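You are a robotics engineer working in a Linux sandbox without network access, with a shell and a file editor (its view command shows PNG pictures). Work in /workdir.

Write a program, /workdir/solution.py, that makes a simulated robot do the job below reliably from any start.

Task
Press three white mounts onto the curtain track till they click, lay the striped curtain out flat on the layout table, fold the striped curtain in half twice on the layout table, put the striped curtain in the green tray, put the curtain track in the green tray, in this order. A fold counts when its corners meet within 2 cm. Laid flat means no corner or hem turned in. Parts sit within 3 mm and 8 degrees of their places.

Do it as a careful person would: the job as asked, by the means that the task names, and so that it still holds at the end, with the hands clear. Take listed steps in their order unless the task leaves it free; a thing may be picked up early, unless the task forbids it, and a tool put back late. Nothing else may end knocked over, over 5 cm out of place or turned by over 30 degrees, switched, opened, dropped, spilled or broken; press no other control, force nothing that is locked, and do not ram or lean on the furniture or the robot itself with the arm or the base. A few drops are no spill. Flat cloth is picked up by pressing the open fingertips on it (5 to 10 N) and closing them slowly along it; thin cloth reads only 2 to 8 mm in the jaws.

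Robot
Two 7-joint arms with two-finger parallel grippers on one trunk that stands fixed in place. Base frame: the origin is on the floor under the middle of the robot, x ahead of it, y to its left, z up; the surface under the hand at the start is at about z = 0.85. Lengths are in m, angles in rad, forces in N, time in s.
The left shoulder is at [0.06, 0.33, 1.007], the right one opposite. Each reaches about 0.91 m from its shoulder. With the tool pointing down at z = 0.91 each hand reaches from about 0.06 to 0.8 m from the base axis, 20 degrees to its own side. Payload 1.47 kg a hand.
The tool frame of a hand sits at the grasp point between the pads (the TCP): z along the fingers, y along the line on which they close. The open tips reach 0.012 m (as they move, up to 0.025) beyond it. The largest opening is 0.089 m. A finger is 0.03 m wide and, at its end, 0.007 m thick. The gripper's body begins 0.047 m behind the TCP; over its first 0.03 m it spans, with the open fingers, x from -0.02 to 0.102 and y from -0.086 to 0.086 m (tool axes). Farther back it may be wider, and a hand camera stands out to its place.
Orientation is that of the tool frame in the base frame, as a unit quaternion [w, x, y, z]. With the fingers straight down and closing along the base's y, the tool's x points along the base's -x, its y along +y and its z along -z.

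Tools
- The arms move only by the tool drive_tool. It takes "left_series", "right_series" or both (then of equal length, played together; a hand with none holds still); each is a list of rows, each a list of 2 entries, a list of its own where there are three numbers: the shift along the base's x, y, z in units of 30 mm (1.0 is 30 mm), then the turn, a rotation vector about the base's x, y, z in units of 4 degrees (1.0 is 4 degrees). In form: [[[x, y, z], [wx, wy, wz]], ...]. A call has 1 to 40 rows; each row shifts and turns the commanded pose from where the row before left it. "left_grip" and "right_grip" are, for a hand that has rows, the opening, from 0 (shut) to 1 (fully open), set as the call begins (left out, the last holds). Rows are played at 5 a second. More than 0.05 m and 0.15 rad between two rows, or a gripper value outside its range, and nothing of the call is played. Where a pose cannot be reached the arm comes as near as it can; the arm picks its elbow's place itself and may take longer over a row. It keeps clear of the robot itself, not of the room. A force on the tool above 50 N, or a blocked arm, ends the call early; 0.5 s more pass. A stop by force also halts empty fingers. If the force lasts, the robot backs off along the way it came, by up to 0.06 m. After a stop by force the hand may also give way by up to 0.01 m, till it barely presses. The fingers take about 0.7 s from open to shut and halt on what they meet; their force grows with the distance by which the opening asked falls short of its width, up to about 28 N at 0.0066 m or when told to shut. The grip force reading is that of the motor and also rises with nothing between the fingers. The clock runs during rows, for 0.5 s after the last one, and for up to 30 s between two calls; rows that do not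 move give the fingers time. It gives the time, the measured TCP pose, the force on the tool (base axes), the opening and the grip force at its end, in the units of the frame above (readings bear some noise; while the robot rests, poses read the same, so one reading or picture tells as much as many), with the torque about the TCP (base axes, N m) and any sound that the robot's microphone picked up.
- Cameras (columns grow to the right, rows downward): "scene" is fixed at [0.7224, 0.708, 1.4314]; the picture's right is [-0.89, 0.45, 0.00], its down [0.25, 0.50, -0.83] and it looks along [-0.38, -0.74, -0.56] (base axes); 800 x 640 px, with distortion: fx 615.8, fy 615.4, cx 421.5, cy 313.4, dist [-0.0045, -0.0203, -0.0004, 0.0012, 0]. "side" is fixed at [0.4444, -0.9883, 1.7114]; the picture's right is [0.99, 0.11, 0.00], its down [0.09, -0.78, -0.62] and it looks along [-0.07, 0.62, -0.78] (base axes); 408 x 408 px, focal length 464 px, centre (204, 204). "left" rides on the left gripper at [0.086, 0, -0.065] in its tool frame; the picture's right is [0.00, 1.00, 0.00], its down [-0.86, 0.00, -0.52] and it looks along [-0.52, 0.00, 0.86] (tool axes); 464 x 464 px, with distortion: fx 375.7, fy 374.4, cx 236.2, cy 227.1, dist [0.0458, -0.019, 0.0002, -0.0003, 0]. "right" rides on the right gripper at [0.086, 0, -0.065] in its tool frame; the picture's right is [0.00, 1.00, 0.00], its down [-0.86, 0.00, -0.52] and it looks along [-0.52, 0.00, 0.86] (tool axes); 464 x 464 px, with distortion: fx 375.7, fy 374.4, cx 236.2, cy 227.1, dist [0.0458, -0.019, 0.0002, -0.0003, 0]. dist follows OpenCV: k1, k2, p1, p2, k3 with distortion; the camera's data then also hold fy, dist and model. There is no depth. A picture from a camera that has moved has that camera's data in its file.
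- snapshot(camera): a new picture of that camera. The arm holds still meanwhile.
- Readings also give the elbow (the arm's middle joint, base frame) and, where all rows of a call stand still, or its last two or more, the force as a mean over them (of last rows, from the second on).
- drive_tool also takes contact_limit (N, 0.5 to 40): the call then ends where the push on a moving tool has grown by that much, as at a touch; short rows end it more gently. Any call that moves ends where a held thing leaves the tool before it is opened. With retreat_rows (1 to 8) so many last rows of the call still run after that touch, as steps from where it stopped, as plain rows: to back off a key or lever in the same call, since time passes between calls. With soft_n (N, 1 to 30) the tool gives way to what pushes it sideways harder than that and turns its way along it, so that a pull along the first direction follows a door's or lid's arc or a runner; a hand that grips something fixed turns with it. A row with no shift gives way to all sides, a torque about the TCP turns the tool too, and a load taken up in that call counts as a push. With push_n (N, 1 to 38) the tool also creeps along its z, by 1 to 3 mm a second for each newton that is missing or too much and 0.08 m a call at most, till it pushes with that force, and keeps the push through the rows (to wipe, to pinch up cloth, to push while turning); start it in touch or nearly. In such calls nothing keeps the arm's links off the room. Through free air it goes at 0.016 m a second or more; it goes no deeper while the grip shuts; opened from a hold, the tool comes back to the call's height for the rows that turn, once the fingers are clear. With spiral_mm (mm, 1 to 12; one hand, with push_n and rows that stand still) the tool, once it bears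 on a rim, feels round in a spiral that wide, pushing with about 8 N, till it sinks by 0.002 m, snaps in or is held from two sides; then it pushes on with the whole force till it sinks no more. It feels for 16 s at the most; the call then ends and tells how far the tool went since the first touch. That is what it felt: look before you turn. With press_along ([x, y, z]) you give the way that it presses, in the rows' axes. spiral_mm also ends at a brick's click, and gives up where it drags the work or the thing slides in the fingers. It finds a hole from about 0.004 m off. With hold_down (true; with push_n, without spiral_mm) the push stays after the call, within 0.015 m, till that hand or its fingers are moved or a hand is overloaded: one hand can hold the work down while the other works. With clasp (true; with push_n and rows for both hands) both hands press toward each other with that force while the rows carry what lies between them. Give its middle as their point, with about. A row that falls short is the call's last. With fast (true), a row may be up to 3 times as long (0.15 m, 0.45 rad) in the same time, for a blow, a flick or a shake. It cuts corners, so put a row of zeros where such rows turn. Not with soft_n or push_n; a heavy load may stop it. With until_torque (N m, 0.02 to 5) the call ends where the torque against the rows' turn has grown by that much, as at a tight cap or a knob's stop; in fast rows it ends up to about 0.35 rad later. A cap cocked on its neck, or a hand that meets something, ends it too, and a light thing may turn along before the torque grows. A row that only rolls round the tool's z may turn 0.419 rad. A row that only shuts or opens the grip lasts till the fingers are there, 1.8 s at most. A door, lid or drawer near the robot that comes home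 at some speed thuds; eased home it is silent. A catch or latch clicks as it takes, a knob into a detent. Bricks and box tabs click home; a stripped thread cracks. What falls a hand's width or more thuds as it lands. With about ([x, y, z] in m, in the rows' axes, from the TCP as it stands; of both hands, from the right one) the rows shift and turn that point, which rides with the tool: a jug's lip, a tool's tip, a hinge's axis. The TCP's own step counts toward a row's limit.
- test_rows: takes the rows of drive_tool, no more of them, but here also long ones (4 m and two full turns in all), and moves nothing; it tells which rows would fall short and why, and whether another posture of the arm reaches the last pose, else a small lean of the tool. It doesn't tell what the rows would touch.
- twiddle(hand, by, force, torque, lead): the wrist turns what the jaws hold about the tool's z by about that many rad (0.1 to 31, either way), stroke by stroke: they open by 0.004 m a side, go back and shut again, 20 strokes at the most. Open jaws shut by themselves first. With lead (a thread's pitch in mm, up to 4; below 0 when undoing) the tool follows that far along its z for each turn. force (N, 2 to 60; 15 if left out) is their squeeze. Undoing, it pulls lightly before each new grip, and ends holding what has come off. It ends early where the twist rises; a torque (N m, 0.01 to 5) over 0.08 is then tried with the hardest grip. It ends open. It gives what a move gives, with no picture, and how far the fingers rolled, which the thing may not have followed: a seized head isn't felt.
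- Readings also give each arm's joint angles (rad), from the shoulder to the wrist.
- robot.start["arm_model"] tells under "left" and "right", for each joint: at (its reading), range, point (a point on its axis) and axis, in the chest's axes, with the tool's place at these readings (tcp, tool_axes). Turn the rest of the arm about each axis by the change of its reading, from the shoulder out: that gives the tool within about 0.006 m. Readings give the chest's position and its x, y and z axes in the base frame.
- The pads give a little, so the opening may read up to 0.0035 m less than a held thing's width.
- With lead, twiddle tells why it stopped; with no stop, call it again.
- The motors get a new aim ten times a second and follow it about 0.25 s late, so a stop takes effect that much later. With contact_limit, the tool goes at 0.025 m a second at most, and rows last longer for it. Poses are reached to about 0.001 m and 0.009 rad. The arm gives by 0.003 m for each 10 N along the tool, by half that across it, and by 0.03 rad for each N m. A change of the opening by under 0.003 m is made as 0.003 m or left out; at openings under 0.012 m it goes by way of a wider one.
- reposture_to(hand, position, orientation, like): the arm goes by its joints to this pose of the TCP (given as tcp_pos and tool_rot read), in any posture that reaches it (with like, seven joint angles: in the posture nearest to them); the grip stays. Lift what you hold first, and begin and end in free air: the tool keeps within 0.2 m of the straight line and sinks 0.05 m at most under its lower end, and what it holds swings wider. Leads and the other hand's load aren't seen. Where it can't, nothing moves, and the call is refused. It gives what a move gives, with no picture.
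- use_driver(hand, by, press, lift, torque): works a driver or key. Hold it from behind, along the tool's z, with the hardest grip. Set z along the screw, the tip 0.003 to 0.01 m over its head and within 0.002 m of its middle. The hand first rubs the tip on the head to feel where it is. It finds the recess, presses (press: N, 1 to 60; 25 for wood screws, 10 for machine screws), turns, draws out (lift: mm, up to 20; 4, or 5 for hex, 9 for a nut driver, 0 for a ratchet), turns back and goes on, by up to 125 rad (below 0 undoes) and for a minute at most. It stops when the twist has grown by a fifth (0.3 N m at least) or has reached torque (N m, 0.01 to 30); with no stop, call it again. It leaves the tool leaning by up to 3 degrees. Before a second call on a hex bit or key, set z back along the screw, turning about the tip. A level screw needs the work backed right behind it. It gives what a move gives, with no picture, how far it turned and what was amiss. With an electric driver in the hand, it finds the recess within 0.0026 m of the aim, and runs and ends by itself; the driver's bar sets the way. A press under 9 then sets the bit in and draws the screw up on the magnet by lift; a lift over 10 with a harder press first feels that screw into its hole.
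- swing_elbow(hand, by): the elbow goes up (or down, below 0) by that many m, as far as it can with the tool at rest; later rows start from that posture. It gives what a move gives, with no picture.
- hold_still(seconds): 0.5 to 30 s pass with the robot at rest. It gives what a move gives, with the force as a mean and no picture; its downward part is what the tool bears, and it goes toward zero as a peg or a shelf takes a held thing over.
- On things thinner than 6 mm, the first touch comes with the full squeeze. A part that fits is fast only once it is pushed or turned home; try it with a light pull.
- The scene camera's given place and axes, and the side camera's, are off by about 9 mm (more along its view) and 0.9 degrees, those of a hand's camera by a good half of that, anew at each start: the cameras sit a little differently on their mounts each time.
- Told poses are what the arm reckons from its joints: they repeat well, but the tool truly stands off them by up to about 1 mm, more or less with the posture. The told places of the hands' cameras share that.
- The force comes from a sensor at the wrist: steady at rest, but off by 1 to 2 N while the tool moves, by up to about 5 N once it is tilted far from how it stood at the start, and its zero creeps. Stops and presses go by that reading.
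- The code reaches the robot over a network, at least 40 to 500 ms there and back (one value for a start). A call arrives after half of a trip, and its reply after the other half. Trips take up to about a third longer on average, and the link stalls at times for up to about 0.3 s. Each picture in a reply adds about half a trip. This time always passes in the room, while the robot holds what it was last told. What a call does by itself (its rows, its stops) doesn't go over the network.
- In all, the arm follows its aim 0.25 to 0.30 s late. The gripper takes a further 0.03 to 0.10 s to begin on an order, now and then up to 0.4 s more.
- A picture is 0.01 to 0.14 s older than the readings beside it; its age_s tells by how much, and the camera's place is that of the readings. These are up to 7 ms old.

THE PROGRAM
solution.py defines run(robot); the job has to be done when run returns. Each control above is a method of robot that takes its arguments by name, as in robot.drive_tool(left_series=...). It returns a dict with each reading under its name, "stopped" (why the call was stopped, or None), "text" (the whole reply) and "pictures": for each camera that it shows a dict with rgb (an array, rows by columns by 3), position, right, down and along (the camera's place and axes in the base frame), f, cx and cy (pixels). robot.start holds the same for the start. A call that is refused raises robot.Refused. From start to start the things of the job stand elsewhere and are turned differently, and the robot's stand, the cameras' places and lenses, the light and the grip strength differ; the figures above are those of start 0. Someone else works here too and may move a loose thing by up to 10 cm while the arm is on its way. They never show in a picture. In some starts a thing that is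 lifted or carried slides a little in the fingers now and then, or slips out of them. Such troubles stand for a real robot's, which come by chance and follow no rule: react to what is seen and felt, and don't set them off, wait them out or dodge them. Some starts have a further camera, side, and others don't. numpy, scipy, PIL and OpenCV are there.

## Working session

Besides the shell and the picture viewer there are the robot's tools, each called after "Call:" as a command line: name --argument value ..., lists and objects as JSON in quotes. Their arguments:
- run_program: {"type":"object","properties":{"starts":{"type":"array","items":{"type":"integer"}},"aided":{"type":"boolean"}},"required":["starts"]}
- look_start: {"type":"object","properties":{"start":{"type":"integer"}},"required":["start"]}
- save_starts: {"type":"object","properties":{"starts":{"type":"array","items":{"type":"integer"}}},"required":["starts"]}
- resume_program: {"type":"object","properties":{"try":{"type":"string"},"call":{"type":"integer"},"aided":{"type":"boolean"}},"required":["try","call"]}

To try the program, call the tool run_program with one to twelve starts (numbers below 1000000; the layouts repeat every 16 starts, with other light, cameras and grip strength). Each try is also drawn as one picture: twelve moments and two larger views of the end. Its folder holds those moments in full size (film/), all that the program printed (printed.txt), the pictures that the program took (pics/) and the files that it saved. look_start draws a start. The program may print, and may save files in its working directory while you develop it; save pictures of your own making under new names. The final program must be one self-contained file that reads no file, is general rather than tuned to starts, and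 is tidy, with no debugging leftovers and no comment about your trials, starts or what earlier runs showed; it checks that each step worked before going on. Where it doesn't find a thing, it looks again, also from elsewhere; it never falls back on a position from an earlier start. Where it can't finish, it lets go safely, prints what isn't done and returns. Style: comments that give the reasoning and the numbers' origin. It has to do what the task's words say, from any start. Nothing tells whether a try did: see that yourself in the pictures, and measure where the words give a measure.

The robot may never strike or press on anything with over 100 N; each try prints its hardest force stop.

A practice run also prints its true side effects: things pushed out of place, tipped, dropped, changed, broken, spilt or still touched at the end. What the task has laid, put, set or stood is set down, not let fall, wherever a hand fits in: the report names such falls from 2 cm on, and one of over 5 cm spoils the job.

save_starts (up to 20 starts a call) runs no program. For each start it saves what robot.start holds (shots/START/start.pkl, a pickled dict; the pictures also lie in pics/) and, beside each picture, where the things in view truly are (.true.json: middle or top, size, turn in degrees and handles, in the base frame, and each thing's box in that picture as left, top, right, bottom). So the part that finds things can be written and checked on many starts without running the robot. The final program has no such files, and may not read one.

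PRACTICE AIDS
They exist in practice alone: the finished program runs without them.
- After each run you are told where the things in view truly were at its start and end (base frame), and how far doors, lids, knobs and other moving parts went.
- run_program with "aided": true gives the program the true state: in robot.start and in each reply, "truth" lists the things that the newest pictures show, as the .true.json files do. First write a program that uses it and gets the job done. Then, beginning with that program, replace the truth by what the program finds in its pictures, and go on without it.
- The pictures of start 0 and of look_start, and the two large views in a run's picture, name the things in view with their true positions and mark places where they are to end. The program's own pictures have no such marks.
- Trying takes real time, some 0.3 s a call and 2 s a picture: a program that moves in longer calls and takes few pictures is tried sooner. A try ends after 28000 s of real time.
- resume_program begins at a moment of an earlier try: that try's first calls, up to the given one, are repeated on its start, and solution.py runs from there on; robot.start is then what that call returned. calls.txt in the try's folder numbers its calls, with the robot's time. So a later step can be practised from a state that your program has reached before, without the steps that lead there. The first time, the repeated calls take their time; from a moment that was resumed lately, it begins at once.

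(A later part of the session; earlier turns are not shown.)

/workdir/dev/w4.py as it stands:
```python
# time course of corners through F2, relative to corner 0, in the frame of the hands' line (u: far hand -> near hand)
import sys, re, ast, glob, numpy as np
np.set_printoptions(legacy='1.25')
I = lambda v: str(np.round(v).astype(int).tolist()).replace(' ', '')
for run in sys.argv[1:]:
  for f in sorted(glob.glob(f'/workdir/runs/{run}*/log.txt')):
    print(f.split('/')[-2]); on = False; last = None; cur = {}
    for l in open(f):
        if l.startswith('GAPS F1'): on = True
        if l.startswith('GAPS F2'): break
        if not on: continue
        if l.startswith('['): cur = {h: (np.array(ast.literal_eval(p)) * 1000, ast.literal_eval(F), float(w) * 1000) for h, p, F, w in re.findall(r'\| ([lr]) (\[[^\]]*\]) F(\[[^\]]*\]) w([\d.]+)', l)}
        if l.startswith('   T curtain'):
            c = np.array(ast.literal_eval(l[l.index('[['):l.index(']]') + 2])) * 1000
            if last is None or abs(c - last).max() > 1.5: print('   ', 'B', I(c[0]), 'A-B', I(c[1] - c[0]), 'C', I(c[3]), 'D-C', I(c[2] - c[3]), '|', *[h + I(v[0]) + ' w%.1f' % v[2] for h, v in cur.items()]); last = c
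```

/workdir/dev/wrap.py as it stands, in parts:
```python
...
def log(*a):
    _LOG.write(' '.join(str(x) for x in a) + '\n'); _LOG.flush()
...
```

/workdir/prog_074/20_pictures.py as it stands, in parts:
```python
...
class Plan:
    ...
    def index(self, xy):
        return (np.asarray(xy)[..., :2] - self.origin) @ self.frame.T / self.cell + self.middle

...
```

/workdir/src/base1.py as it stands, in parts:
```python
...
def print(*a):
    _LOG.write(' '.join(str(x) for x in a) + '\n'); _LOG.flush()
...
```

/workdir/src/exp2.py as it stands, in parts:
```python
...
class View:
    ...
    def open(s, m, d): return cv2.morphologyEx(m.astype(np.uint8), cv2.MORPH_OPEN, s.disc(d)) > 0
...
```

Call:
run_program --starts '[56,58,59,60,61,62,63,64,65,66,36,38]' --aided true

```text
start 56: the program ran to its end; ended at 245 s after 136 calls; force stops 0; side effects: kit mount1 is still touched; kit mount2 is still touched; picture: runs/075_start56/film.png
truly, at the start (base frame, m): curtain track middle [0.549, 0.208, 0.86], turned -5.0 degrees; track mount middle [0.752, 0.315, 0.861], turned 127.0 degrees; track mount middle [0.633, 0.29, 0.861], turned -108.0 degrees; track mount middle [0.592, 0.111, 0.861], turned -16.0 degrees; striped curtain middle [0.42, 0.405, 0.865], its own corners [[0.398, 0.516, 0.851], [0.312, 0.409, 0.858], [0.529, 0.345, 0.851], [0.506, 0.499, 0.851]], 29% lying open; layout table top [0.49, 0.0, 0.85], turned -90.0 degrees; green tray top [0.435, -0.38, 0.854], turned -90.0 degrees
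truly, at the end (base frame, m): curtain track middle [0.7, -0.409, 0.86], turned -90.0 degrees; track mount middle [0.752, 0.315, 0.861], turned 127.0 degrees; track mount middle [0.145, 0.099, 0.751], turned -100.0 degrees; track mount middle [0.13, 0.059, 0.751], turned -19.0 degrees; striped curtain middle [0.438, -0.409, 0.859], its own corners [[0.354, -0.317, 0.858], [0.345, -0.335, 0.862], [0.35, -0.317, 0.855], [0.354, -0.316, 0.856]], 24% lying open; layout table top [0.49, 0.0, 0.85], turned -90.0 degrees; green tray top [0.435, -0.38, 0.854], turned -90.0 degrees; kit tray middle [0.435, -0.38, 0.867], turned -90.0 degrees; lining carpet piece middle [0.502, -0.682, 0.851], its own corners [[0.38, -0.557, 0.854], [0.375, -0.795, 0.851], [0.616, -0.802, 0.852], [0.621, -0.563, 0.851]], 100% lying open; van curtain middle [0.43, 0.749, 0.851], its own corners [[0.267, 0.959, 0.851], [0.267, 0.555, 0.851], [0.585, 0.547, 0.851], [0.584, 0.949, 0.851]], 100% lying open
t76; 0.1 None 0 dluF1 [8, 5] ; F2 18 [[-8,-12],[-7,-4],[-1,3]]; t217; tray 21 [[-9,-18],[-4,0],[0,1]]; t245

start 58: the program ran to its end; ended at 267 s after 166 calls; force stops 0; side effects: none; picture: runs/075_start58/film.png
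truly, at the start (base frame, m): curtain track middle [0.658, -0.145, 0.86], turned -166.0 degrees; track mount middle [0.698, 0.057, 0.861], turned -150.0 degrees; track mount middle [0.616, 0.248, 0.861], turned 143.0 degrees; track mount middle [0.574, -0.012, 0.861], turned -86.0 degrees; striped curtain middle [0.457, 0.256, 0.868], its own corners [[0.441, 0.374, 0.851], [0.349, 0.249, 0.851], [0.572, 0.192, 0.851], [0.522, 0.348, 0.851]], 26% lying open; layout table top [0.54, -0.1, 0.85], turned -90.0 degrees; green tray top [0.485, -0.48, 0.854], turned -90.0 degrees
truly, at the end (base frame, m): curtain track middle [0.741, -0.409, 0.86], turned -90.0 degrees; track mount middle [0.191, 0.1, 0.057], turned 172.0 degrees; track mount middle [0.19, 0.099, 0.079], turned 149.0 degrees; track mount middle [0.192, -0.099, 0.057], turned -100.0 degrees; striped curtain middle [0.488, -0.506, 0.859], its own corners [[0.404, -0.414, 0.858], [0.393, -0.433, 0.855], [0.407, -0.407, 0.855], [0.412, -0.407, 0.856]], 25% lying open; layout table top [0.54, -0.1, 0.85], turned -90.0 degrees; green tray top [0.485, -0.48, 0.854], turned -90.0 degrees; kit tray middle [0.485, -0.48, 0.867], turned -90.0 degrees; lining carpet piece middle [0.552, -0.782, 0.851], its own corners [[0.43, -0.657, 0.854], [0.425, -0.895, 0.851], [0.666, -0.902, 0.852], [0.671, -0.663, 0.851]], 100% lying open; van curtain middle [0.48, 0.649, 0.851], its own corners [[0.317, 0.859, 0.851], [0.317, 0.455, 0.851], [0.635, 0.447, 0.851], [0.634, 0.849, 0.851]], 100% lying open
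t82; 0 (0.012, -0.004) 0 dluF1 [6, 6] ; uF2 28 [[-9,-16],[-4,-2],[6,8]]; t242; tray 32 [[-11,-19],[3,7],[8,7]]; t267

start 59: the program ran to its end; ended at 292 s after 183 calls; force stops 0; side effects: kit mount2 on the floor; kit curtain is still touched; picture: runs/075_start59/film.png
truly, at the start (base frame, m): curtain track middle [0.751, -0.066, 0.86], turned 63.0 degrees; track mount middle [0.614, 0.13, 0.861], turned 98.0 degrees; track mount middle [0.503, -0.06, 0.861], turned -24.0 degrees; track mount middle [0.663, 0.184, 0.861], turned 134.0 degrees; striped curtain middle [0.47, 0.255, 0.865], its own corners [[0.448, 0.366, 0.851], [0.362, 0.259, 0.858], [0.579, 0.195, 0.851], [0.556, 0.349, 0.851]], 29% lying open; layout table top [0.54, -0.15, 0.85], turned -90.0 degrees; green tray top [0.485, -0.53, 0.854], turned -90.0 degrees
truly, at the end (base frame, m): curtain track middle [0.741, -0.409, 0.86], turned -79.0 degrees; track mount middle [0.162, -0.098, 0.057], turned 134.0 degrees; track mount middle [0.19, -0.099, 0.057], turned -27.0 degrees; track mount middle [0.213, -0.156, 0.011], turned 135.0 degrees; striped curtain middle [0.436, -0.058, 0.854], its own corners [[0.346, 0.029, 0.851], [0.334, 0.016, 0.859], [0.34, 0.022, 0.851], [0.351, 0.034, 0.852]], 25% lying open; layout table top [0.54, -0.15, 0.85], turned -90.0 degrees; green tray top [0.485, -0.53, 0.854], turned -90.0 degrees; van curtain middle [0.48, 0.599, 0.851], its own corners [[0.317, 0.809, 0.851], [0.317, 0.405, 0.851], [0.635, 0.397, 0.851], [0.634, 0.799, 0.851]], 100% lying open; kit tray middle [0.485, -0.53, 0.867], turned -90.0 degrees
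t118; 0 (0.022, 0) 0 dluF1 [9, 7] ; F2 22 [[-11,-11],[-6,-7],[4,5]]; t273; late

start 60: the program ran to its end; ended at 291 s after 162 calls; force stops 0; side effects: kit mount1 is still touched; kit mount2 is still touched; picture: runs/075_start60/film.png
truly, at the start (base frame, m): curtain track middle [0.624, -0.045, 0.86], turned 172.0 degrees; track mount middle [0.581, 0.025, 0.861], turned 45.0 degrees; track mount middle [0.701, -0.223, 0.861], turned -124.0 degrees; track mount middle [0.68, 0.247, 0.861], turned -20.0 degrees; striped curtain middle [0.37, 0.205, 0.865], its own corners [[0.348, 0.316, 0.851], [0.262, 0.209, 0.858], [0.479, 0.145, 0.851], [0.456, 0.299, 0.851]], 29% lying open; layout table top [0.44, -0.2, 0.85], turned -90.0 degrees; green tray top [0.385, -0.58, 0.854], turned -90.0 degrees
truly, at the end (base frame, m): curtain track middle [0.631, -0.411, 0.86], turned 101.0 degrees; track mount middle [0.123, 0.1, 0.773], turned 49.0 degrees; track mount middle [0.128, -0.084, 0.751], turned -159.0 degrees; track mount middle [0.124, 0.101, 0.751], turned -27.0 degrees; striped curtain middle [0.339, -0.058, 0.853], its own corners [[0.249, 0.027, 0.861], [0.24, 0.012, 0.863], [0.246, 0.025, 0.852], [0.247, 0.032, 0.853]], 26% lying open; layout table top [0.44, -0.2, 0.85], turned -90.0 degrees; green tray top [0.385, -0.58, 0.854], turned -90.0 degrees; van curtain middle [0.38, 0.549, 0.851], its own corners [[0.217, 0.759, 0.851], [0.217, 0.355, 0.851], [0.535, 0.347, 0.851], [0.534, 0.749, 0.851]], 100% lying open; kit tray middle [0.385, -0.58, 0.867], turned -90.0 degrees
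t98; 0 (0.018, -0.012) 0 dluF1 [11, 4] ; F2 22 [[-9,-15],[-2,-3],[-1,4]]; t262; ulate

start 61: the program ran to its end; ended at 220 s after 134 calls; force stops 0; side effects: kit mount1 is still touched; picture: runs/075_start61/film.png
truly, at the start (base frame, m): curtain track middle [0.63, -0.111, 0.86], turned 27.0 degrees; track mount middle [0.654, 0.393, 0.861], turned -122.0 degrees; track mount middle [0.686, 0.185, 0.861], turned 41.0 degrees; track mount middle [0.76, 0.304, 0.861], turned -19.0 degrees; striped curtain middle [0.378, 0.294, 0.868], its own corners [[0.379, 0.395, 0.851], [0.265, 0.29, 0.851], [0.478, 0.177, 0.851], [0.447, 0.368, 0.851]], 25% lying open; layout table top [0.49, -0.1, 0.85], turned -90.0 degrees; green tray top [0.435, -0.48, 0.854], turned -90.0 degrees
truly, at the end (base frame, m): curtain track middle [0.701, -0.411, 0.86], turned 90.0 degrees; track mount middle [0.654, 0.393, 0.861], turned -122.0 degrees; track mount middle [0.141, 0.098, 0.751], turned 41.0 degrees; track mount middle [0.76, 0.304, 0.861], turned -19.0 degrees; striped curtain middle [0.44, -0.515, 0.858], its own corners [[0.345, -0.437, 0.859], [0.339, -0.452, 0.856], [0.342, -0.431, 0.855], [0.351, -0.432, 0.856]], 25% lying open; layout table top [0.49, -0.1, 0.85], turned -90.0 degrees; green tray top [0.435, -0.48, 0.854], turned -90.0 degrees; kit tray middle [0.435, -0.48, 0.867], turned -90.0 degrees; lining carpet piece middle [0.502, -0.782, 0.851], its own corners [[0.38, -0.657, 0.854], [0.375, -0.895, 0.851], [0.616, -0.902, 0.852], [0.621, -0.663, 0.851]], 100% lying open; van curtain middle [0.43, 0.649, 0.851], its own corners [[0.267, 0.859, 0.851], [0.267, 0.455, 0.851], [0.585, 0.447, 0.851], [0.584, 0.849,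 0.851]], 100% lying open
t60; 0.1 None 0.005 dluF1 [8, 5] ; F2 22 [[-9,-13],[-5,-3],[5,4]]; t192; tray 23 [[-6,-15],[-3,6],[6,5]]; t219

start 62: the program ran to its end; ended at 280 s after 154 calls; force stops 0; side effects: none; picture: runs/075_start62/film.png
truly, at the start (base frame, m): curtain track middle [0.514, 0.087, 0.86], turned 142.0 degrees; track mount middle [0.774, 0.117, 0.861], turned -28.0 degrees; track mount middle [0.689, 0.384, 0.861], turned 57.0 degrees; track mount middle [0.637, -0.196, 0.861], turned -41.0 degrees; striped curtain middle [0.47, 0.355, 0.865], its own corners [[0.448, 0.466, 0.851], [0.362, 0.359, 0.858], [0.579, 0.295, 0.851], [0.556, 0.449, 0.851]], 29% lying open; layout table top [0.54, -0.05, 0.85], turned -90.0 degrees; green tray top [0.485, -0.43, 0.854], turned -90.0 degrees
truly, at the end (base frame, m): curtain track middle [0.741, -0.41, 0.86], turned 90.0 degrees; track mount middle [0.192, 0.099, 0.057], turned -4.0 degrees; track mount middle [0.689, 0.384, 0.861], turned 57.0 degrees; track mount middle [0.192, -0.099, 0.057], turned -41.0 degrees; striped curtain middle [0.478, -0.476, 0.86], its own corners [[0.381, -0.398, 0.867], [0.378, -0.407, 0.86], [0.383, -0.393, 0.856], [0.383, -0.389, 0.857]], 24% lying open; layout table top [0.54, -0.05, 0.85], turned -90.0 degrees; green tray top [0.485, -0.43, 0.854], turned -90.0 degrees; kit tray middle [0.485, -0.43, 0.867], turned -90.0 degrees; lining carpet piece middle [0.552, -0.732, 0.851], its own corners [[0.43, -0.607, 0.854], [0.425, -0.845, 0.851], [0.666, -0.852, 0.852], [0.671, -0.613, 0.851]], 100% lying open; van curtain middle [0.48, 0.699, 0.851], its own corners [[0.317, 0.909, 0.851], [0.317, 0.505, 0.851], [0.635,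 0.497, 0.851], [0.634, 0.899, 0.851]], 100% lying open
t74; 0 (0.012, -0.004) 0.005 dluF1 [7, 5] ; F2 19 [[-7,-11],[2,-2],[2,6]]; t251; tray 18 [[-3,-9],[2,5],[2,9]]; t280

start 63: the program ran to its end; ended at 266 s after 151 calls; force stops 0; side effects: kit mount0 is still touched; kit mount1 is still touched; kit mount2 is still touched; picture: runs/075_start63/film.png
truly, at the start (base frame, m): curtain track middle [0.63, 0.068, 0.86], turned -92.0 degrees; track mount middle [0.695, 0.218, 0.861], turned -51.0 degrees; track mount middle [0.566, 0.225, 0.861], turned 143.0 degrees; track mount middle [0.678, -0.032, 0.861], turned 105.0 degrees; striped curtain middle [0.42, 0.405, 0.865], its own corners [[0.398, 0.516, 0.851], [0.312, 0.409, 0.858], [0.529, 0.345, 0.851], [0.506, 0.499, 0.851]], 29% lying open; layout table top [0.49, 0.0, 0.85], turned -90.0 degrees; green tray top [0.435, -0.38, 0.854], turned -90.0 degrees; kit tray middle [0.435, -0.38, 0.867], turned -90.0 degrees; lining carpet piece middle [0.502, -0.682, 0.851], its own corners [[0.38, -0.557, 0.854], [0.375, -0.795, 0.851], [0.616, -0.802, 0.852], [0.621, -0.563, 0.851]], 100% lying open
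truly, at the end (base frame, m): curtain track middle [0.7, -0.412, 0.86], turned -90.0 degrees; track mount middle [0.149, 0.113, 0.751], turned -27.0 degrees; track mount middle [0.156, 0.137, 0.751], turned 159.0 degrees; track mount middle [0.142, -0.099, 0.751], turned 119.0 degrees; striped curtain middle [0.431, -0.424, 0.858], its own corners [[0.34, -0.331, 0.858], [0.338, -0.348, 0.862], [0.342, -0.331, 0.855], [0.347, -0.33, 0.855]], 25% lying open; layout table top [0.49, 0.0, 0.85], turned -90.0 degrees; green tray top [0.435, -0.38, 0.854], turned -90.0 degrees; kit tray middle [0.435, -0.38, 0.867], turned -90.0 degrees; lining carpet piece middle [0.502, -0.682, 0.851], its own corners [[0.38, -0.557, 0.854], [0.375, -0.795, 0.851], [0.616, -0.802, 0.852], [0.621, -0.563, 0.851]], 100% lying open; van curtain middle [0.43, 0.749, 0.851], its own corners [[0.267, 0.959, 0.851], [0.267, 0.555, 0.851], [0.585, 0.547, 0.851], [0.584, 0.949, 0.851]], 100% lying open
t82; 0 (0.022, 0) 0.005 dluF1 [10, 4] ; F2 21 [[-8,-16],[2,-6],[7,-2]]; t239; tray 21 [[-2,-17],[2,0],[7,1]]; t265

start 64: the program ran to its end; ended at 294 s after 148 calls; force stops 0; side effects: kit mount1 is still touched; kit mount2 is still touched; picture: runs/075_start64/film.png
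truly, at the start (base frame, m): curtain track middle [0.461, -0.178, 0.86], turned -17.0 degrees; track mount middle [0.642, 0.292, 0.861], turned -148.0 degrees; track mount middle [0.693, -0.101, 0.861], turned -2.0 degrees; track mount middle [0.687, 0.17, 0.861], turned -55.0 degrees; striped curtain middle [0.343, 0.159, 0.866], its own corners [[0.33, 0.263, 0.851], [0.237, 0.146, 0.857], [0.45, 0.076, 0.851], [0.456, 0.247, 0.851]], 25% lying open; layout table top [0.44, -0.2, 0.85], turned -90.0 degrees; green tray top [0.385, -0.58, 0.854], turned -90.0 degrees
truly, at the end (base frame, m): curtain track middle [0.63, -0.409, 0.86], turned -79.0 degrees; track mount middle [0.132, 0.1, 0.773], turned -138.0 degrees; track mount middle [0.13, -0.099, 0.751], turned 15.0 degrees; track mount middle [0.131, 0.099, 0.751], turned -48.0 degrees; striped curtain middle [0.342, -0.06, 0.852], its own corners [[0.252, 0.027, 0.856], [0.243, 0.015, 0.852], [0.247, 0.024, 0.851], [0.252, 0.031, 0.852]], 26% lying open; layout table top [0.44, -0.2, 0.85], turned -90.0 degrees; green tray top [0.385, -0.58, 0.854], turned -90.0 degrees; van curtain middle [0.38, 0.549, 0.851], its own corners [[0.217, 0.759, 0.851], [0.217, 0.355, 0.851], [0.535, 0.347, 0.851], [0.534, 0.749, 0.851]], 100% lying open
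t125; 0 (0.018, -0.012) 0.005 dluF1 [10, 4] ; F2 18 [[-9,-12],[-5,-3],[0,4]]; t288; late

start 65: the program ran to its end; ended at 242 s after 136 calls; force stops 0; side effects: kit mount0 is still touched; picture: runs/075_start65/film.png
truly, at the start (base frame, m): curtain track middle [0.598, 0.0, 0.86], turned -118.0 degrees; track mount middle [0.696, 0.197, 0.861], turned -83.0 degrees; track mount middle [0.638, 0.317, 0.861], turned 95.0 degrees; track mount middle [0.628, 0.263, 0.861], turned -121.0 degrees; striped curtain middle [0.42, 0.329, 0.865], its own corners [[0.405, 0.436, 0.851], [0.309, 0.327, 0.851], [0.538, 0.25, 0.851], [0.475, 0.412, 0.854]], 27% lying open; layout table top [0.49, -0.05, 0.85], turned -90.0 degrees; green tray top [0.435, -0.43, 0.854], turned -90.0 degrees
truly, at the end (base frame, m): curtain track middle [0.701, -0.411, 0.86], turned -90.0 degrees; track mount middle [0.147, 0.114, 0.751], turned -63.0 degrees; track mount middle [0.631, 0.307, 0.861], turned 149.0 degrees; track mount middle [0.328, 0.619, 0.171], turned -28.0 degrees; striped curtain middle [0.435, -0.477, 0.857], its own corners [[0.341, -0.388, 0.858], [0.336, -0.408, 0.856], [0.342, -0.388, 0.855], [0.346, -0.385, 0.855]], 26% lying open; layout table top [0.49, -0.05, 0.85], turned -90.0 degrees; green tray top [0.435, -0.43, 0.854], turned -90.0 degrees; kit tray middle [0.435, -0.43, 0.867], turned -90.0 degrees; lining carpet piece middle [0.502, -0.732, 0.851], its own corners [[0.38, -0.607, 0.854], [0.375, -0.845, 0.851], [0.616, -0.852, 0.852], [0.621, -0.613, 0.851]], 100% lying open; van curtain middle [0.43, 0.699, 0.851], its own corners [[0.267, 0.909, 0.851], [0.267, 0.505, 0.851], [0.585, 0.497, 0.851], [0.584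, 0.899, 0.851]], 100% lying open
t76; 0.1 None 0.012 dluF1 [12, 8] ; F2 25 [[-9,-19],[0,-2],[3,3]]; t212; tray 25 [[-5,-20],[1,0],[5,3]]; t242

start 66: the program ran to its end; ended at 291 s after 183 calls; force stops 0; side effects: kit mount0 is still touched; kit mount1 is still touched; kit mount2 is still touched; kit curtain is still touched; picture: runs/075_start66/film.png
truly, at the start (base frame, m): curtain track middle [0.623, -0.159, 0.86], turned 87.0 degrees; track mount middle [0.613, 0.039, 0.861], turned 8.0 degrees; track mount middle [0.697, -0.12, 0.861], turned -12.0 degrees; track mount middle [0.51, 0.138, 0.861], turned -68.0 degrees; striped curtain middle [0.315, 0.329, 0.869], its own corners [[0.294, 0.44, 0.851], [0.204, 0.316, 0.852], [0.415, 0.228, 0.851], [0.408, 0.413, 0.851]], 24% lying open; layout table top [0.44, -0.05, 0.85], turned -90.0 degrees; green tray top [0.385, -0.43, 0.854], turned -90.0 degrees; kit tray middle [0.385, -0.43, 0.867], turned -90.0 degrees
truly, at the end (base frame, m): curtain track middle [0.641, -0.409, 0.86], turned 90.0 degrees; track mount middle [0.107, 0.106, 0.751], turned 20.0 degrees; track mount middle [0.122, -0.099, 0.751], turned -22.0 degrees; track mount middle [0.087, 0.12, 0.751], turned -81.0 degrees; striped curtain middle [0.338, -0.058, 0.853], its own corners [[0.241, 0.023, 0.853], [0.236, 0.01, 0.853], [0.246, 0.021, 0.851], [0.243, 0.028, 0.853]], 26% lying open; layout table top [0.44, -0.05, 0.85], turned -90.0 degrees; green tray top [0.385, -0.43, 0.854], turned -90.0 degrees; kit tray middle [0.385, -0.43, 0.867], turned -90.0 degrees; van curtain middle [0.38, 0.699, 0.851], its own corners [[0.217, 0.909, 0.851], [0.217, 0.505, 0.851], [0.535, 0.497,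 0.851], [0.534, 0.899, 0.851]], 100% lying open
t87; 0 (0.012, -0.004) 0.012 dluF1 [6, 5] ; uF2 19 [[-7,-12],[4,-2],[2,5]]; t252; uulate

start 36: the program ran to its end; ended at 291 s after 150 calls; force stops 0; side effects: kit mount1 is still touched; kit curtain is still touched; picture: runs/075_start36/film.png
truly, at the start (base frame, m): curtain track middle [0.606, -0.048, 0.86], turned 77.0 degrees; track mount middle [0.706, 0.279, 0.861], turned 180.0 degrees; track mount middle [0.688, 0.232, 0.861], turned -23.0 degrees; track mount middle [0.594, 0.386, 0.861], turned -6.0 degrees; striped curtain middle [0.42, 0.305, 0.865], its own corners [[0.398, 0.416, 0.851], [0.312, 0.309, 0.858], [0.529, 0.245, 0.851], [0.506, 0.399, 0.851]], 29% lying open; layout table top [0.49, -0.1, 0.85], turned -90.0 degrees; green tray top [0.435, -0.48, 0.854], turned -90.0 degrees
truly, at the end (base frame, m): curtain track middle [0.7, -0.41, 0.86], turned 90.0 degrees; track mount middle [0.145, 0.1, 0.773], turned 178.0 degrees; track mount middle [0.145, 0.101, 0.751], turned -43.0 degrees; track mount middle [0.594, 0.386, 0.861], turned -6.0 degrees; striped curtain middle [0.382, -0.063, 0.854], its own corners [[0.288, 0.024, 0.855], [0.282, 0.006, 0.856], [0.282, 0.006, 0.851], [0.293, 0.026, 0.853]], 23% lying open; layout table top [0.49, -0.1, 0.85], turned -90.0 degrees; green tray top [0.435, -0.48, 0.854], turned -90.0 degrees; van curtain middle [0.43, 0.649, 0.851], its own corners [[0.267, 0.859, 0.851], [0.267, 0.455, 0.851], [0.585, 0.447, 0.851], [0.584, 0.849, 0.851]], 100% lying open; kit tray middle [0.435, -0.48, 0.867], turned -90.0 degrees
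t83; 0 (0.022, 0) 0.012 dluF1 [7, 4] ; F2 23 [[-5,-13],[-6,-18],[6,2]]; t272; late

start 38: the program ran to its end; ended at 290 s after 208 calls; force stops 0; side effects: kit mount2 is still touched; kit curtain is still touched; picture: runs/075_start38/film.png
truly, at the start (base frame, m): curtain track middle [0.559, 0.172, 0.86], turned -176.0 degrees; track mount middle [0.532, 0.379, 0.861], turned -33.0 degrees; track mount middle [0.684, -0.001, 0.861], turned -33.0 degrees; track mount middle [0.606, -0.179, 0.861], turned 148.0 degrees; striped curtain middle [0.37, 0.355, 0.865], its own corners [[0.348, 0.466, 0.851], [0.262, 0.359, 0.858], [0.479, 0.295, 0.851], [0.456, 0.449, 0.851]], 29% lying open; layout table top [0.44, -0.05, 0.85], turned -90.0 degrees; green tray top [0.385, -0.43, 0.854], turned -90.0 degrees
truly, at the end (base frame, m): curtain track middle [0.641, -0.411, 0.86], turned -90.0 degrees; track mount middle [0.532, 0.379, 0.861], turned -33.0 degrees; track mount middle [0.683, -0.001, 0.861], turned -29.0 degrees; track mount middle [0.125, -0.1, 0.751], turned 144.0 degrees; striped curtain middle [0.337, -0.056, 0.853], its own corners [[0.243, 0.033, 0.856], [0.24, 0.014, 0.855], [0.242, 0.028, 0.853], [0.245, 0.034, 0.854]], 26% lying open; layout table top [0.44, -0.05, 0.85], turned -90.0 degrees; green tray top [0.385, -0.43, 0.854], turned -90.0 degrees; kit tray middle [0.385, -0.43, 0.867], turned -90.0 degrees; van curtain middle [0.38, 0.699, 0.851], its own corners [[0.217, 0.909, 0.851], [0.217, 0.505, 0.851], [0.535, 0.497, 0.851], [0.534, 0.899, 0.851]], 100% lying open
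t110; 0 (0.018, -0.012) 0.012 dluF1 [9, 5] ; uF2 15 [[-3,-14],[0,-5],[2,1]]; t265; ulate
```

```bash
cd /workdir/dev; python3 f6.py 075 | cut -c1-170; python3 f8.py 075 | cut -c1-150; cat > w5.py <<'EOF'
import sys, re, ast, glob, numpy as np
np.set_printoptions(legacy='1.25')
I = lambda v: str(np.round(v).astype(int).tolist()).replace(' ', '')
for run in sys.argv[2:]:
  for f in sorted(glob.glob(f'/workdir/runs/{run}*/log.txt')):
    print(f.split('/')[-2]); on = False; last = None; cur = {}
    for l in open(f):
        if l.startswith('> ' + sys.argv[1]): on = True
        if on and l.startswith('> look'): break
        if not on: continue
        if l.startswith('['): cur = {h: (np.array(ast.literal_eval(p)) * 1000, ast.literal_eval(F), float(w) * 1000) for h, p, F, w in re.findall(r'\| ([lr]) (\[[^\]]*\]) F(\[[^\]]*\]) w([\d.]+)', l)}
        if l.startswith('   T curtain'):
            c = np.array(ast.literal_eval(l[l.index('[['):l.index(']]') + 2])) * 1000
            if last is None or abs(c - last).max() > 1.5: print('   ', *[I(x) for x in c], '|', *[h + I(v[0]) + I(v[1]) + 'w%.1f' % v[2] for h, v in cur.items()]); last = c
EOF
python3 w5.py smooth 075_start58 075_start59 075_start60 075_start63 075_start64 | cut -c1-170
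```

```text
075.36 0 (0.022, 0) 0.012         F1 10 [1,-7] 23 [-1,-4] w [[3.6,2.9]] hang z [17,16,-1] end x [-5,-6,6] y [-13,-18,2] max 23
075.38 0 (0.018, -0.012) 0.012    F1 10 [-4,-15] 23 [-1,-1] w [[4.0,2.7]] hang z [17,2,-1] end x [-3,0,2] y [-14,-5,1] max 15
075.56 0.1 None 0                 F1 10 [-1,-7] 23 [2,-2] w [[3.5,2.7]] hang z [17,1,-3] end x [-8,-7,-1] y [-12,-4,3] max 18
075.58 0 (0.012, -0.004) 0        F1 10 [-5,-11] 23 [-1,-1] w [] hang z [19,-5,-10] end x [-9,-4,6] y [-16,-2,8] max 28
075.59 0 (0.022, 0) 0             F1 10 [0,-2] 23 [-2,-3] w [[3.9,3.1]] hang z [15,1,-4] end x [-11,-6,4] y [-11,-7,5] max 22
075.60 0 (0.018, -0.012) 0        F1 10 [-6,-10] 23 [-2,-3] w [[3.9,3.1]] hang z [15,-2,-4] end x [-9,-2,-1] y [-15,-3,4] max 22
075.61 0.1 None 0.005             F1 10 [-2,-8] 23 [-5,-2] w [[2.8,2.8]] hang z [16,-2,-4] end x [-9,-5,5] y [-13,-3,4] max 22
075.62 0 (0.012, -0.004) 0.005    F1 10 [-3,-6] 23 [0,-5] w [[3.6,3.6]] hang z [13,-3,-6] end x [-7,2,2] y [-11,-2,6] max 19
075.63 0 (0.022, 0) 0.005         F1 10 [0,-9] 23 [-1,-3] w [[2.9,2.9]] hang z [18,3,0] end x [-8,2,7] y [-16,-6,-2] max 21
075.64 0 (0.018, -0.012) 0.005    F1 10 [-4,-10] 23 [0,-5] w [[3.6,3.2]] hang z [14,-2,-4] end x [-9,-5,0] y [-12,-3,4] max 18
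075.65 0.1 None 0.012             F1 10 [1,-12] 23 [0,-1] w [[3.5,3.1]] hang z [19,1,-2] end x [-9,0,3] y [-19,-2,3] max 25
075.66 0 (0.012, -0.004) 0.012    F1 10 [-4,-8] 23 [3,-2] w [[4.4,2.9]] hang z [14,0,-4] end x [-7,4,2] y [-12,-2,5] max 19
075.36 near [1, 2] len [392,412] wid [333,327] gamma -0.024 crease 0.006 off 3.0 w [2,2] far-near L [-1,7] R [1,4]
075.38 near [1, 2] len [402,408] wid [334,332] gamma -0.024 crease 0.006 off 0.1 w [2,2] far-near L [1,9] R [0,5]
075.56 near [1, 2] len [404,411] wid [327,329] gamma -0.012 crease 0.007 off 0.7 w [2,2] far-near L [1,7] R [-2,2]
075.58 near [1, 2] len [400,413] wid [332,329] gamma -0.023 crease 0.004 off 1.8 w [2,2] far-near L [3,6] R [1,4]
075.59 near [1, 2] len [402,408] wid [331,321] gamma 0.004 crease -0.004 off 0.8 w [2,2] far-near L [0,2] R [2,3]
075.60 near [1, 2] len [390,410] wid [331,329] gamma -0.027 crease 0.008 off 5.4 w [2,2] far-near L [6,10] R [2,3]
075.61 near [1, 2] len [396,415] wid [329,331] gamma -0.040 crease 0.019 off 4.1 w [2,2] far-near L [2,8] R [5,2]
075.62 near [1, 2] len [406,413] wid [333,326] gamma -0.020 crease 0.001 off 0.9 w [2,2] far-near L [3,6] R [0,5]
075.63 near [1, 2] len [402,415] wid [332,332] gamma -0.030 crease 0.018 off -0.7 w [2,2] far-near L [0,9] R [1,3]
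075.64 near [1, 2] len [399,414] wid [333,331] gamma -0.039 crease 0.017 off 0.6 w [2,2] far-near L [4,10] R [0,5]
075.65 near [1, 2] len [406,414] wid [328,333] gamma -0.023 crease 0.013 off 0.6 w [2,2] far-near L [-1,12] R [0,1]
075.66 near [1, 2] len [399,409] wid [332,329] gamma -0.016 crease -0.003 off 2.0 w [2,2] far-near L [3,6] R [-3,4]
mean [-0.023  0.008  1.606  5.542  1.167  1.167  4.25 ] sd [0.011 0.007 1.681 1.266 2.794 1.419 3.031]
yshift [-123.191  -53.623   -0.218    3.5  ] res 0.8
xdiff [-226.339 -396.955   -0.294   -0.42 ] res 2.3
xmean [-44.454  -7.128   0.496  -0.588] res 1.0
ydiff [101.217 429.91    0.344   2.642] res 1.9
075_start58
    [705,156,851] [304,152,851] [298,-174,856] [711,-174,851] | l[328,121,965][0,0,0]w0.0 r[319,-144,964][0,0,0]w0.0
    [705,156,851] [306,161,851] [299,-174,857] [711,-173,851] | l[329,130,876][0,-3,7]w0.0 r[320,-146,875][0,3,6]w0.0
    [706,156,851] [306,158,851] [298,-174,857] [711,-173,851] | l[328,132,960][1,0,0]w0.0 r[319,-148,961][0,0,-1]w0.0
075_start59
    [719,146,861] [317,149,856] [314,-176,857] [719,-176,855] | l[339,122,964][0,0,0]w0.0 r[336,-146,965][0,0,0]w0.0
    [720,145,861] [319,164,854] [313,-171,861] [719,-176,855] | l[341,141,876][-1,-4,6]w0.0 r[338,-145,875][0,2,5]w0.0
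    [720,145,861] [318,160,854] [311,-171,858] [719,-176,855] | l[339,144,961][0,0,0]w0.0 r[337,-147,961][0,0,-1]w0.0
075_start60
    [621,146,853] [231,159,854] [210,-168,853] [621,-183,855] | l[256,128,964][0,0,0]w0.0 r[236,-137,965][0,0,0]w0.0
    [621,146,853] [232,159,854] [210,-167,855] [621,-183,855] | l[256,128,876][0,1,3]w0.0 r[236,-137,876][0,0,2]w0.0
    [621,146,853] [234,167,854] [210,-169,859] [621,-183,855] | l[259,144,876][-1,-5,7]w0.0 r[236,-146,875][0,5,6]w0.0
    [621,146,853] [231,160,854] [211,-170,853] [621,-183,855] | l[258,146,962][0,1,0]w0.0 r[234,-149,961][0,0,0]w0.0
075_start63
    [665,147,859] [261,141,857] [251,-185,853] [665,-185,853] | l[283,112,965][0,0,0]w0.0 r[274,-155,965][0,0,0]w0.0
    [665,147,859] [263,153,856] [252,-183,856] [665,-185,853] | l[284,131,876][1,-4,6]w0.0 r[276,-153,876][-1,1,6]w0.0
    [666,147,859] [264,152,856] [250,-180,853] [665,-185,854] | l[284,134,962][0,0,0]w0.0 r[275,-154,963][0,0,0]w0.0
075_start64
    [614,150,852] [214,147,851] [202,-181,851] [616,-181,852] | l[238,114,965][0,0,0]w0.0 r[225,-150,964][0,-1,0]w0.0
    [614,150,852] [215,155,851] [203,-185,851] [616,-181,852] | l[239,131,876][0,-4,6]w0.0 r[225,-159,876][0,3,6]w0.0
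    [614,150,852] [215,151,851] [202,-182,851] [616,-181,852] | l[238,133,962][0,0,0]w0.0 r[224,-162,962][0,-1,0]w0.0
```

```bash
cd /workdir/dev; python3 w4.py 075_start59 075_start56 075_start62 075_start36 | cut -c1-170; sed -i 's/if l.startswith(.GAPS F1.): on = True/if l.startswith("GAPS F1"): on = True/' w4.py; python3 w4.py 069_start48 069_start51 067_start34 | cut -c1-170
```

```text
075_start59
    B [320,163,851] A-B [0,-2,9] C [319,-167,851] D-C [-2,-3,6] |
    B [320,159,851] A-B [1,-1,8] C [319,-154,851] D-C [-3,-2,4] | l[506,4,876] w41.7 r[329,7,876] w42.5
    B [322,160,851] A-B [0,-1,9] C [322,-140,851] D-C [-4,-2,4] | l[505,12,877] w28.1 r[330,13,877] w28.1
    B [320,161,851] A-B [0,-2,9] C [324,-125,851] D-C [-4,-1,4] | l[504,22,877] w12.1 r[331,21,877] w13.3
    B [319,159,851] A-B [0,-1,9] C [326,-119,851] D-C [-5,2,5] | l[504,28,877] w3.9 r[332,27,876] w3.5
    B [319,160,851] A-B [0,-1,9] C [328,-120,851] D-C [-5,2,5] | l[504,30,879] w3.9 r[331,27,881] w3.1
    B [211,35,876] A-B [-11,-16,14] C [206,39,872] D-C [9,-2,4] | l[203,206,1053] w3.9
    B [205,34,806] A-B [-11,-16,15] C [201,38,802] D-C [8,-1,5] | l[202,206,982] w3.9
    B [345,25,851] A-B [-11,-11,6] C [350,29,852] D-C [-10,-11,-1] | l[520,-116,890] w3.9 r[347,-116,889] w3.1
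075_start56
    B [278,167,852] A-B [-1,-7,5] C [273,-166,851] D-C [2,-2,5] |
    B [279,165,852] A-B [-1,-7,5] C [272,-151,851] D-C [2,-1,5] | l[464,7,875] w44.5 r[287,10,875] w43.3
    B [279,165,852] A-B [-2,-7,5] C [275,-139,851] D-C [2,-1,5] | l[463,15,876] w29.6 r[288,17,877] w29.3
    B [277,165,852] A-B [-1,-7,5] C [279,-124,851] D-C [1,-1,5] | l[463,24,876] w14.0 r[289,24,877] w14.8
    B [278,166,852] A-B [-2,-7,5] C [280,-119,851] D-C [0,1,4] | l[462,28,876] w3.5 r[290,31,877] w3.9
    B [277,167,852] A-B [-1,-6,5] C [283,-119,851] D-C [0,1,5] | l[460,31,879] w3.5 r[289,30,881] w2.7
    B [152,34,876] A-B [-14,-11,17] C [152,35,872] D-C [6,0,4] | l[157,206,1053] w3.5 r[158,34,1052] w2.7
    B [154,33,806] A-B [-17,-10,17] C [154,34,803] D-C [6,0,4] | l[157,206,982] w3.5 r[157,34,982] w2.7
    B [299,24,853] A-B [-8,-11,6] C [298,28,851] D-C [-7,-8,0] | l[473,-117,889] w3.5 r[301,-117,889] w2.7
075_start62
    B [326,164,860] A-B [-3,-6,-2] C [324,-168,851] D-C [0,-5,2] |
    B [326,164,859] A-B [-3,-7,-1] C [323,-152,851] D-C [0,-5,2] | l[511,4,876] w41.2 r[336,7,876] w41.2
    B [327,162,860] A-B [-3,-6,-2] C [324,-140,851] D-C [0,-5,2] | l[511,10,877] w28.8 r[336,13,877] w28.3
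    B [323,161,860] A-B [-2,-6,-2] C [330,-130,851] D-C [-1,-1,2] | l[511,21,877] w13.2 r[338,20,877] w13.7
    B [328,166,859] A-B [-3,-6,-1] C [331,-121,851] D-C [-3,1,2] | l[511,27,877] w3.6 r[339,28,877] w4.0
    B [328,168,859] A-B [-3,-6,-1] C [332,-122,851] D-C [-2,1,2] | l[510,30,880] w3.6 r[338,28,881] w3.6
    B [189,25,880] A-B [-2,-7,13] C [196,29,873] D-C [5,4,4] | l[205,205,1054] w3.6
    B [196,25,879] A-B [-2,-7,12] C [204,29,872] D-C [5,6,4] | l[204,209,1054] w3.6
    B [197,24,809] A-B [-2,-7,13] C [204,27,803] D-C [5,6,3] | l[205,209,983] w3.6
    B [341,26,861] A-B [-7,-11,-6] C [343,32,852] D-C [0,-8,-1] | l[524,-117,888] w3.6 r[346,-116,889] w3.6
075_start36
    B [270,170,851] A-B [1,-7,3] C [272,-165,851] D-C [-1,-4,2] |
    B [270,168,851] A-B [1,-7,3] C [270,-150,851] D-C [-1,-4,2] | l[459,5,875] w42.4 r[284,7,875] w43.1
    B [271,168,851] A-B [0,-7,3] C [272,-136,851] D-C [-1,-4,2] | l[460,13,876] w26.8 r[284,13,876] w27.9
    B [270,166,851] A-B [0,-7,3] C [274,-126,851] D-C [-4,2,2] | l[459,21,876] w14.1 r[285,21,877] w13.7
    B [270,166,851] A-B [-1,-8,3] C [279,-118,851] D-C [-6,5,1] | l[458,28,876] w3.6 r[286,27,876] w2.9
    B [149,26,874] A-B [-1,-9,17] C [154,32,873] D-C [6,-12,19] | l[156,206,1052] w3.6 r[156,34,1053] w2.9
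    B [146,23,876] A-B [-1,-9,16] C [153,29,874] D-C [6,-10,17] | l[157,210,1052] w3.6 r[157,30,1053] w2.9
    B [149,24,804] A-B [-1,-9,17] C [156,31,803] D-C [6,-10,17] | l[157,209,983] w3.6 r[157,30,982] w2.9
    B [287,23,855] A-B [-5,-13,2] C [293,25,854] D-C [-11,-20,-3] | l[477,-117,889] w3.6 r[298,-117,890] w2.9
    B [287,25,855] A-B [-5,-13,1] C [293,27,853] D-C [-12,-20,-2] |
069_start48
    B [230,-170,851] A-B [-2,1,0] C [224,161,852] D-C [5,3,0] |
    B [229,-155,851] A-B [-2,1,0] C [226,161,853] D-C [5,3,-1] | l[414,3,876] w42.3 r[238,7,875] w43.2
    B [232,-142,851] A-B [-3,0,0] C [225,158,853] D-C [6,3,-1] | l[414,11,877] w28.1 r[239,12,876] w28.1
    B [235,-128,852] A-B [-2,-1,-1] C [223,159,853] D-C [5,3,-1] | l[414,20,877] w12.8 r[240,20,876] w13.9
    B [235,-118,851] A-B [0,-5,0] C [222,161,852] D-C [6,3,0] | l[413,27,877] w2.9 r[241,27,876] w2.9
    B [236,-119,852] A-B [1,-6,-1] C [222,161,852] D-C [5,3,0] | l[412,29,880] w2.9 r[240,26,880] w2.9
    B [111,36,878] A-B [-4,1,-6] C [106,18,889] D-C [1,17,-14] | l[108,206,1052] w2.9 r[107,34,1051] w2.9
    B [111,52,810] A-B [-8,1,-6] C [104,33,819] D-C [-1,17,-12] | l[107,206,998] w2.9 r[107,34,982] w2.9
    B [248,28,851] A-B [5,11,0] C [238,27,853] D-C [14,9,0] | l[423,-107,890] w2.9 r[251,-108,889] w2.9
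069_start51
    B [324,-170,851] A-B [3,2,0] C [324,163,854] D-C [4,1,-1] |
    B [324,-155,851] A-B [3,1,0] C [325,161,854] D-C [4,1,-1] | l[513,3,875] w42.3 r[337,6,875] w42.3
    B [326,-143,851] A-B [3,2,0] C [325,161,854] D-C [4,0,-1] | l[513,11,876] w27.9 r[338,12,876] w28.8
    B [325,-125,851] A-B [4,0,0] C [324,160,854] D-C [4,1,-1] | l[513,19,876] w13.5 r[339,20,876] w14.1
    B [329,-117,851] A-B [6,-4,0] C [323,161,854] D-C [5,1,-1] | l[512,27,876] w3.9 r[340,26,876] w4.8
    B [327,-113,851] A-B [8,-8,0] C [323,161,854] D-C [4,1,-1] | l[511,29,879] w3.9 r[339,26,879] w2.7
    B [203,20,889] A-B [1,14,-11] C [203,15,891] D-C [-1,15,-15] | r[204,34,1053] w2.7
    B [204,21,819] A-B [0,14,-13] C [204,17,820] D-C [-2,15,-15] | r[205,34,982] w2.7
    B [335,23,851] A-B [17,13,0] C [336,28,853] D-C [13,10,-1] | l[521,-108,888] w3.9 r[348,-107,888] w2.7
067_start34
    B [230,163,854] A-B [-2,-3,0] C [230,-170,851] D-C [2,0,1] |
    B [231,165,854] A-B [-2,-4,0] C [226,-154,851] D-C [2,1,1] | l[421,7,874] w50.0 r[238,9,875] w51.3
    B [229,163,854] A-B [-2,-3,0] C [224,-134,851] D-C [2,1,1] | l[419,16,876] w32.0 r[240,17,877] w32.0
    B [228,162,854] A-B [-2,-3,0] C [225,-122,851] D-C [1,2,1] | l[416,24,877] w16.3 r[241,23,877] w15.3
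    B [227,164,854] A-B [-2,-4,0] C [228,-110,851] D-C [1,3,1] | l[414,34,876] w2.4 r[243,31,877] w5.4
    B [227,165,854] A-B [-2,-3,0] C [229,-110,851] D-C [1,3,1] | l[413,36,878] w2.7 r[242,30,881] w2.7
    B [105,31,877] A-B [-6,-11,12] C [133,33,897] D-C [1,-11,-3] | l[109,207,1052] w2.4 r[109,35,1052] w2.7
    B [103,29,808] A-B [-5,-11,13] C [128,28,829] D-C [6,-11,-3] | l[110,206,982] w2.4 r[109,33,983] w2.7
    B [251,41,854] A-B [-7,-10,-2] C [234,5,852] D-C [-6,3,-1] | l[425,-108,890] w2.4 r[253,-107,889] w2.7
```

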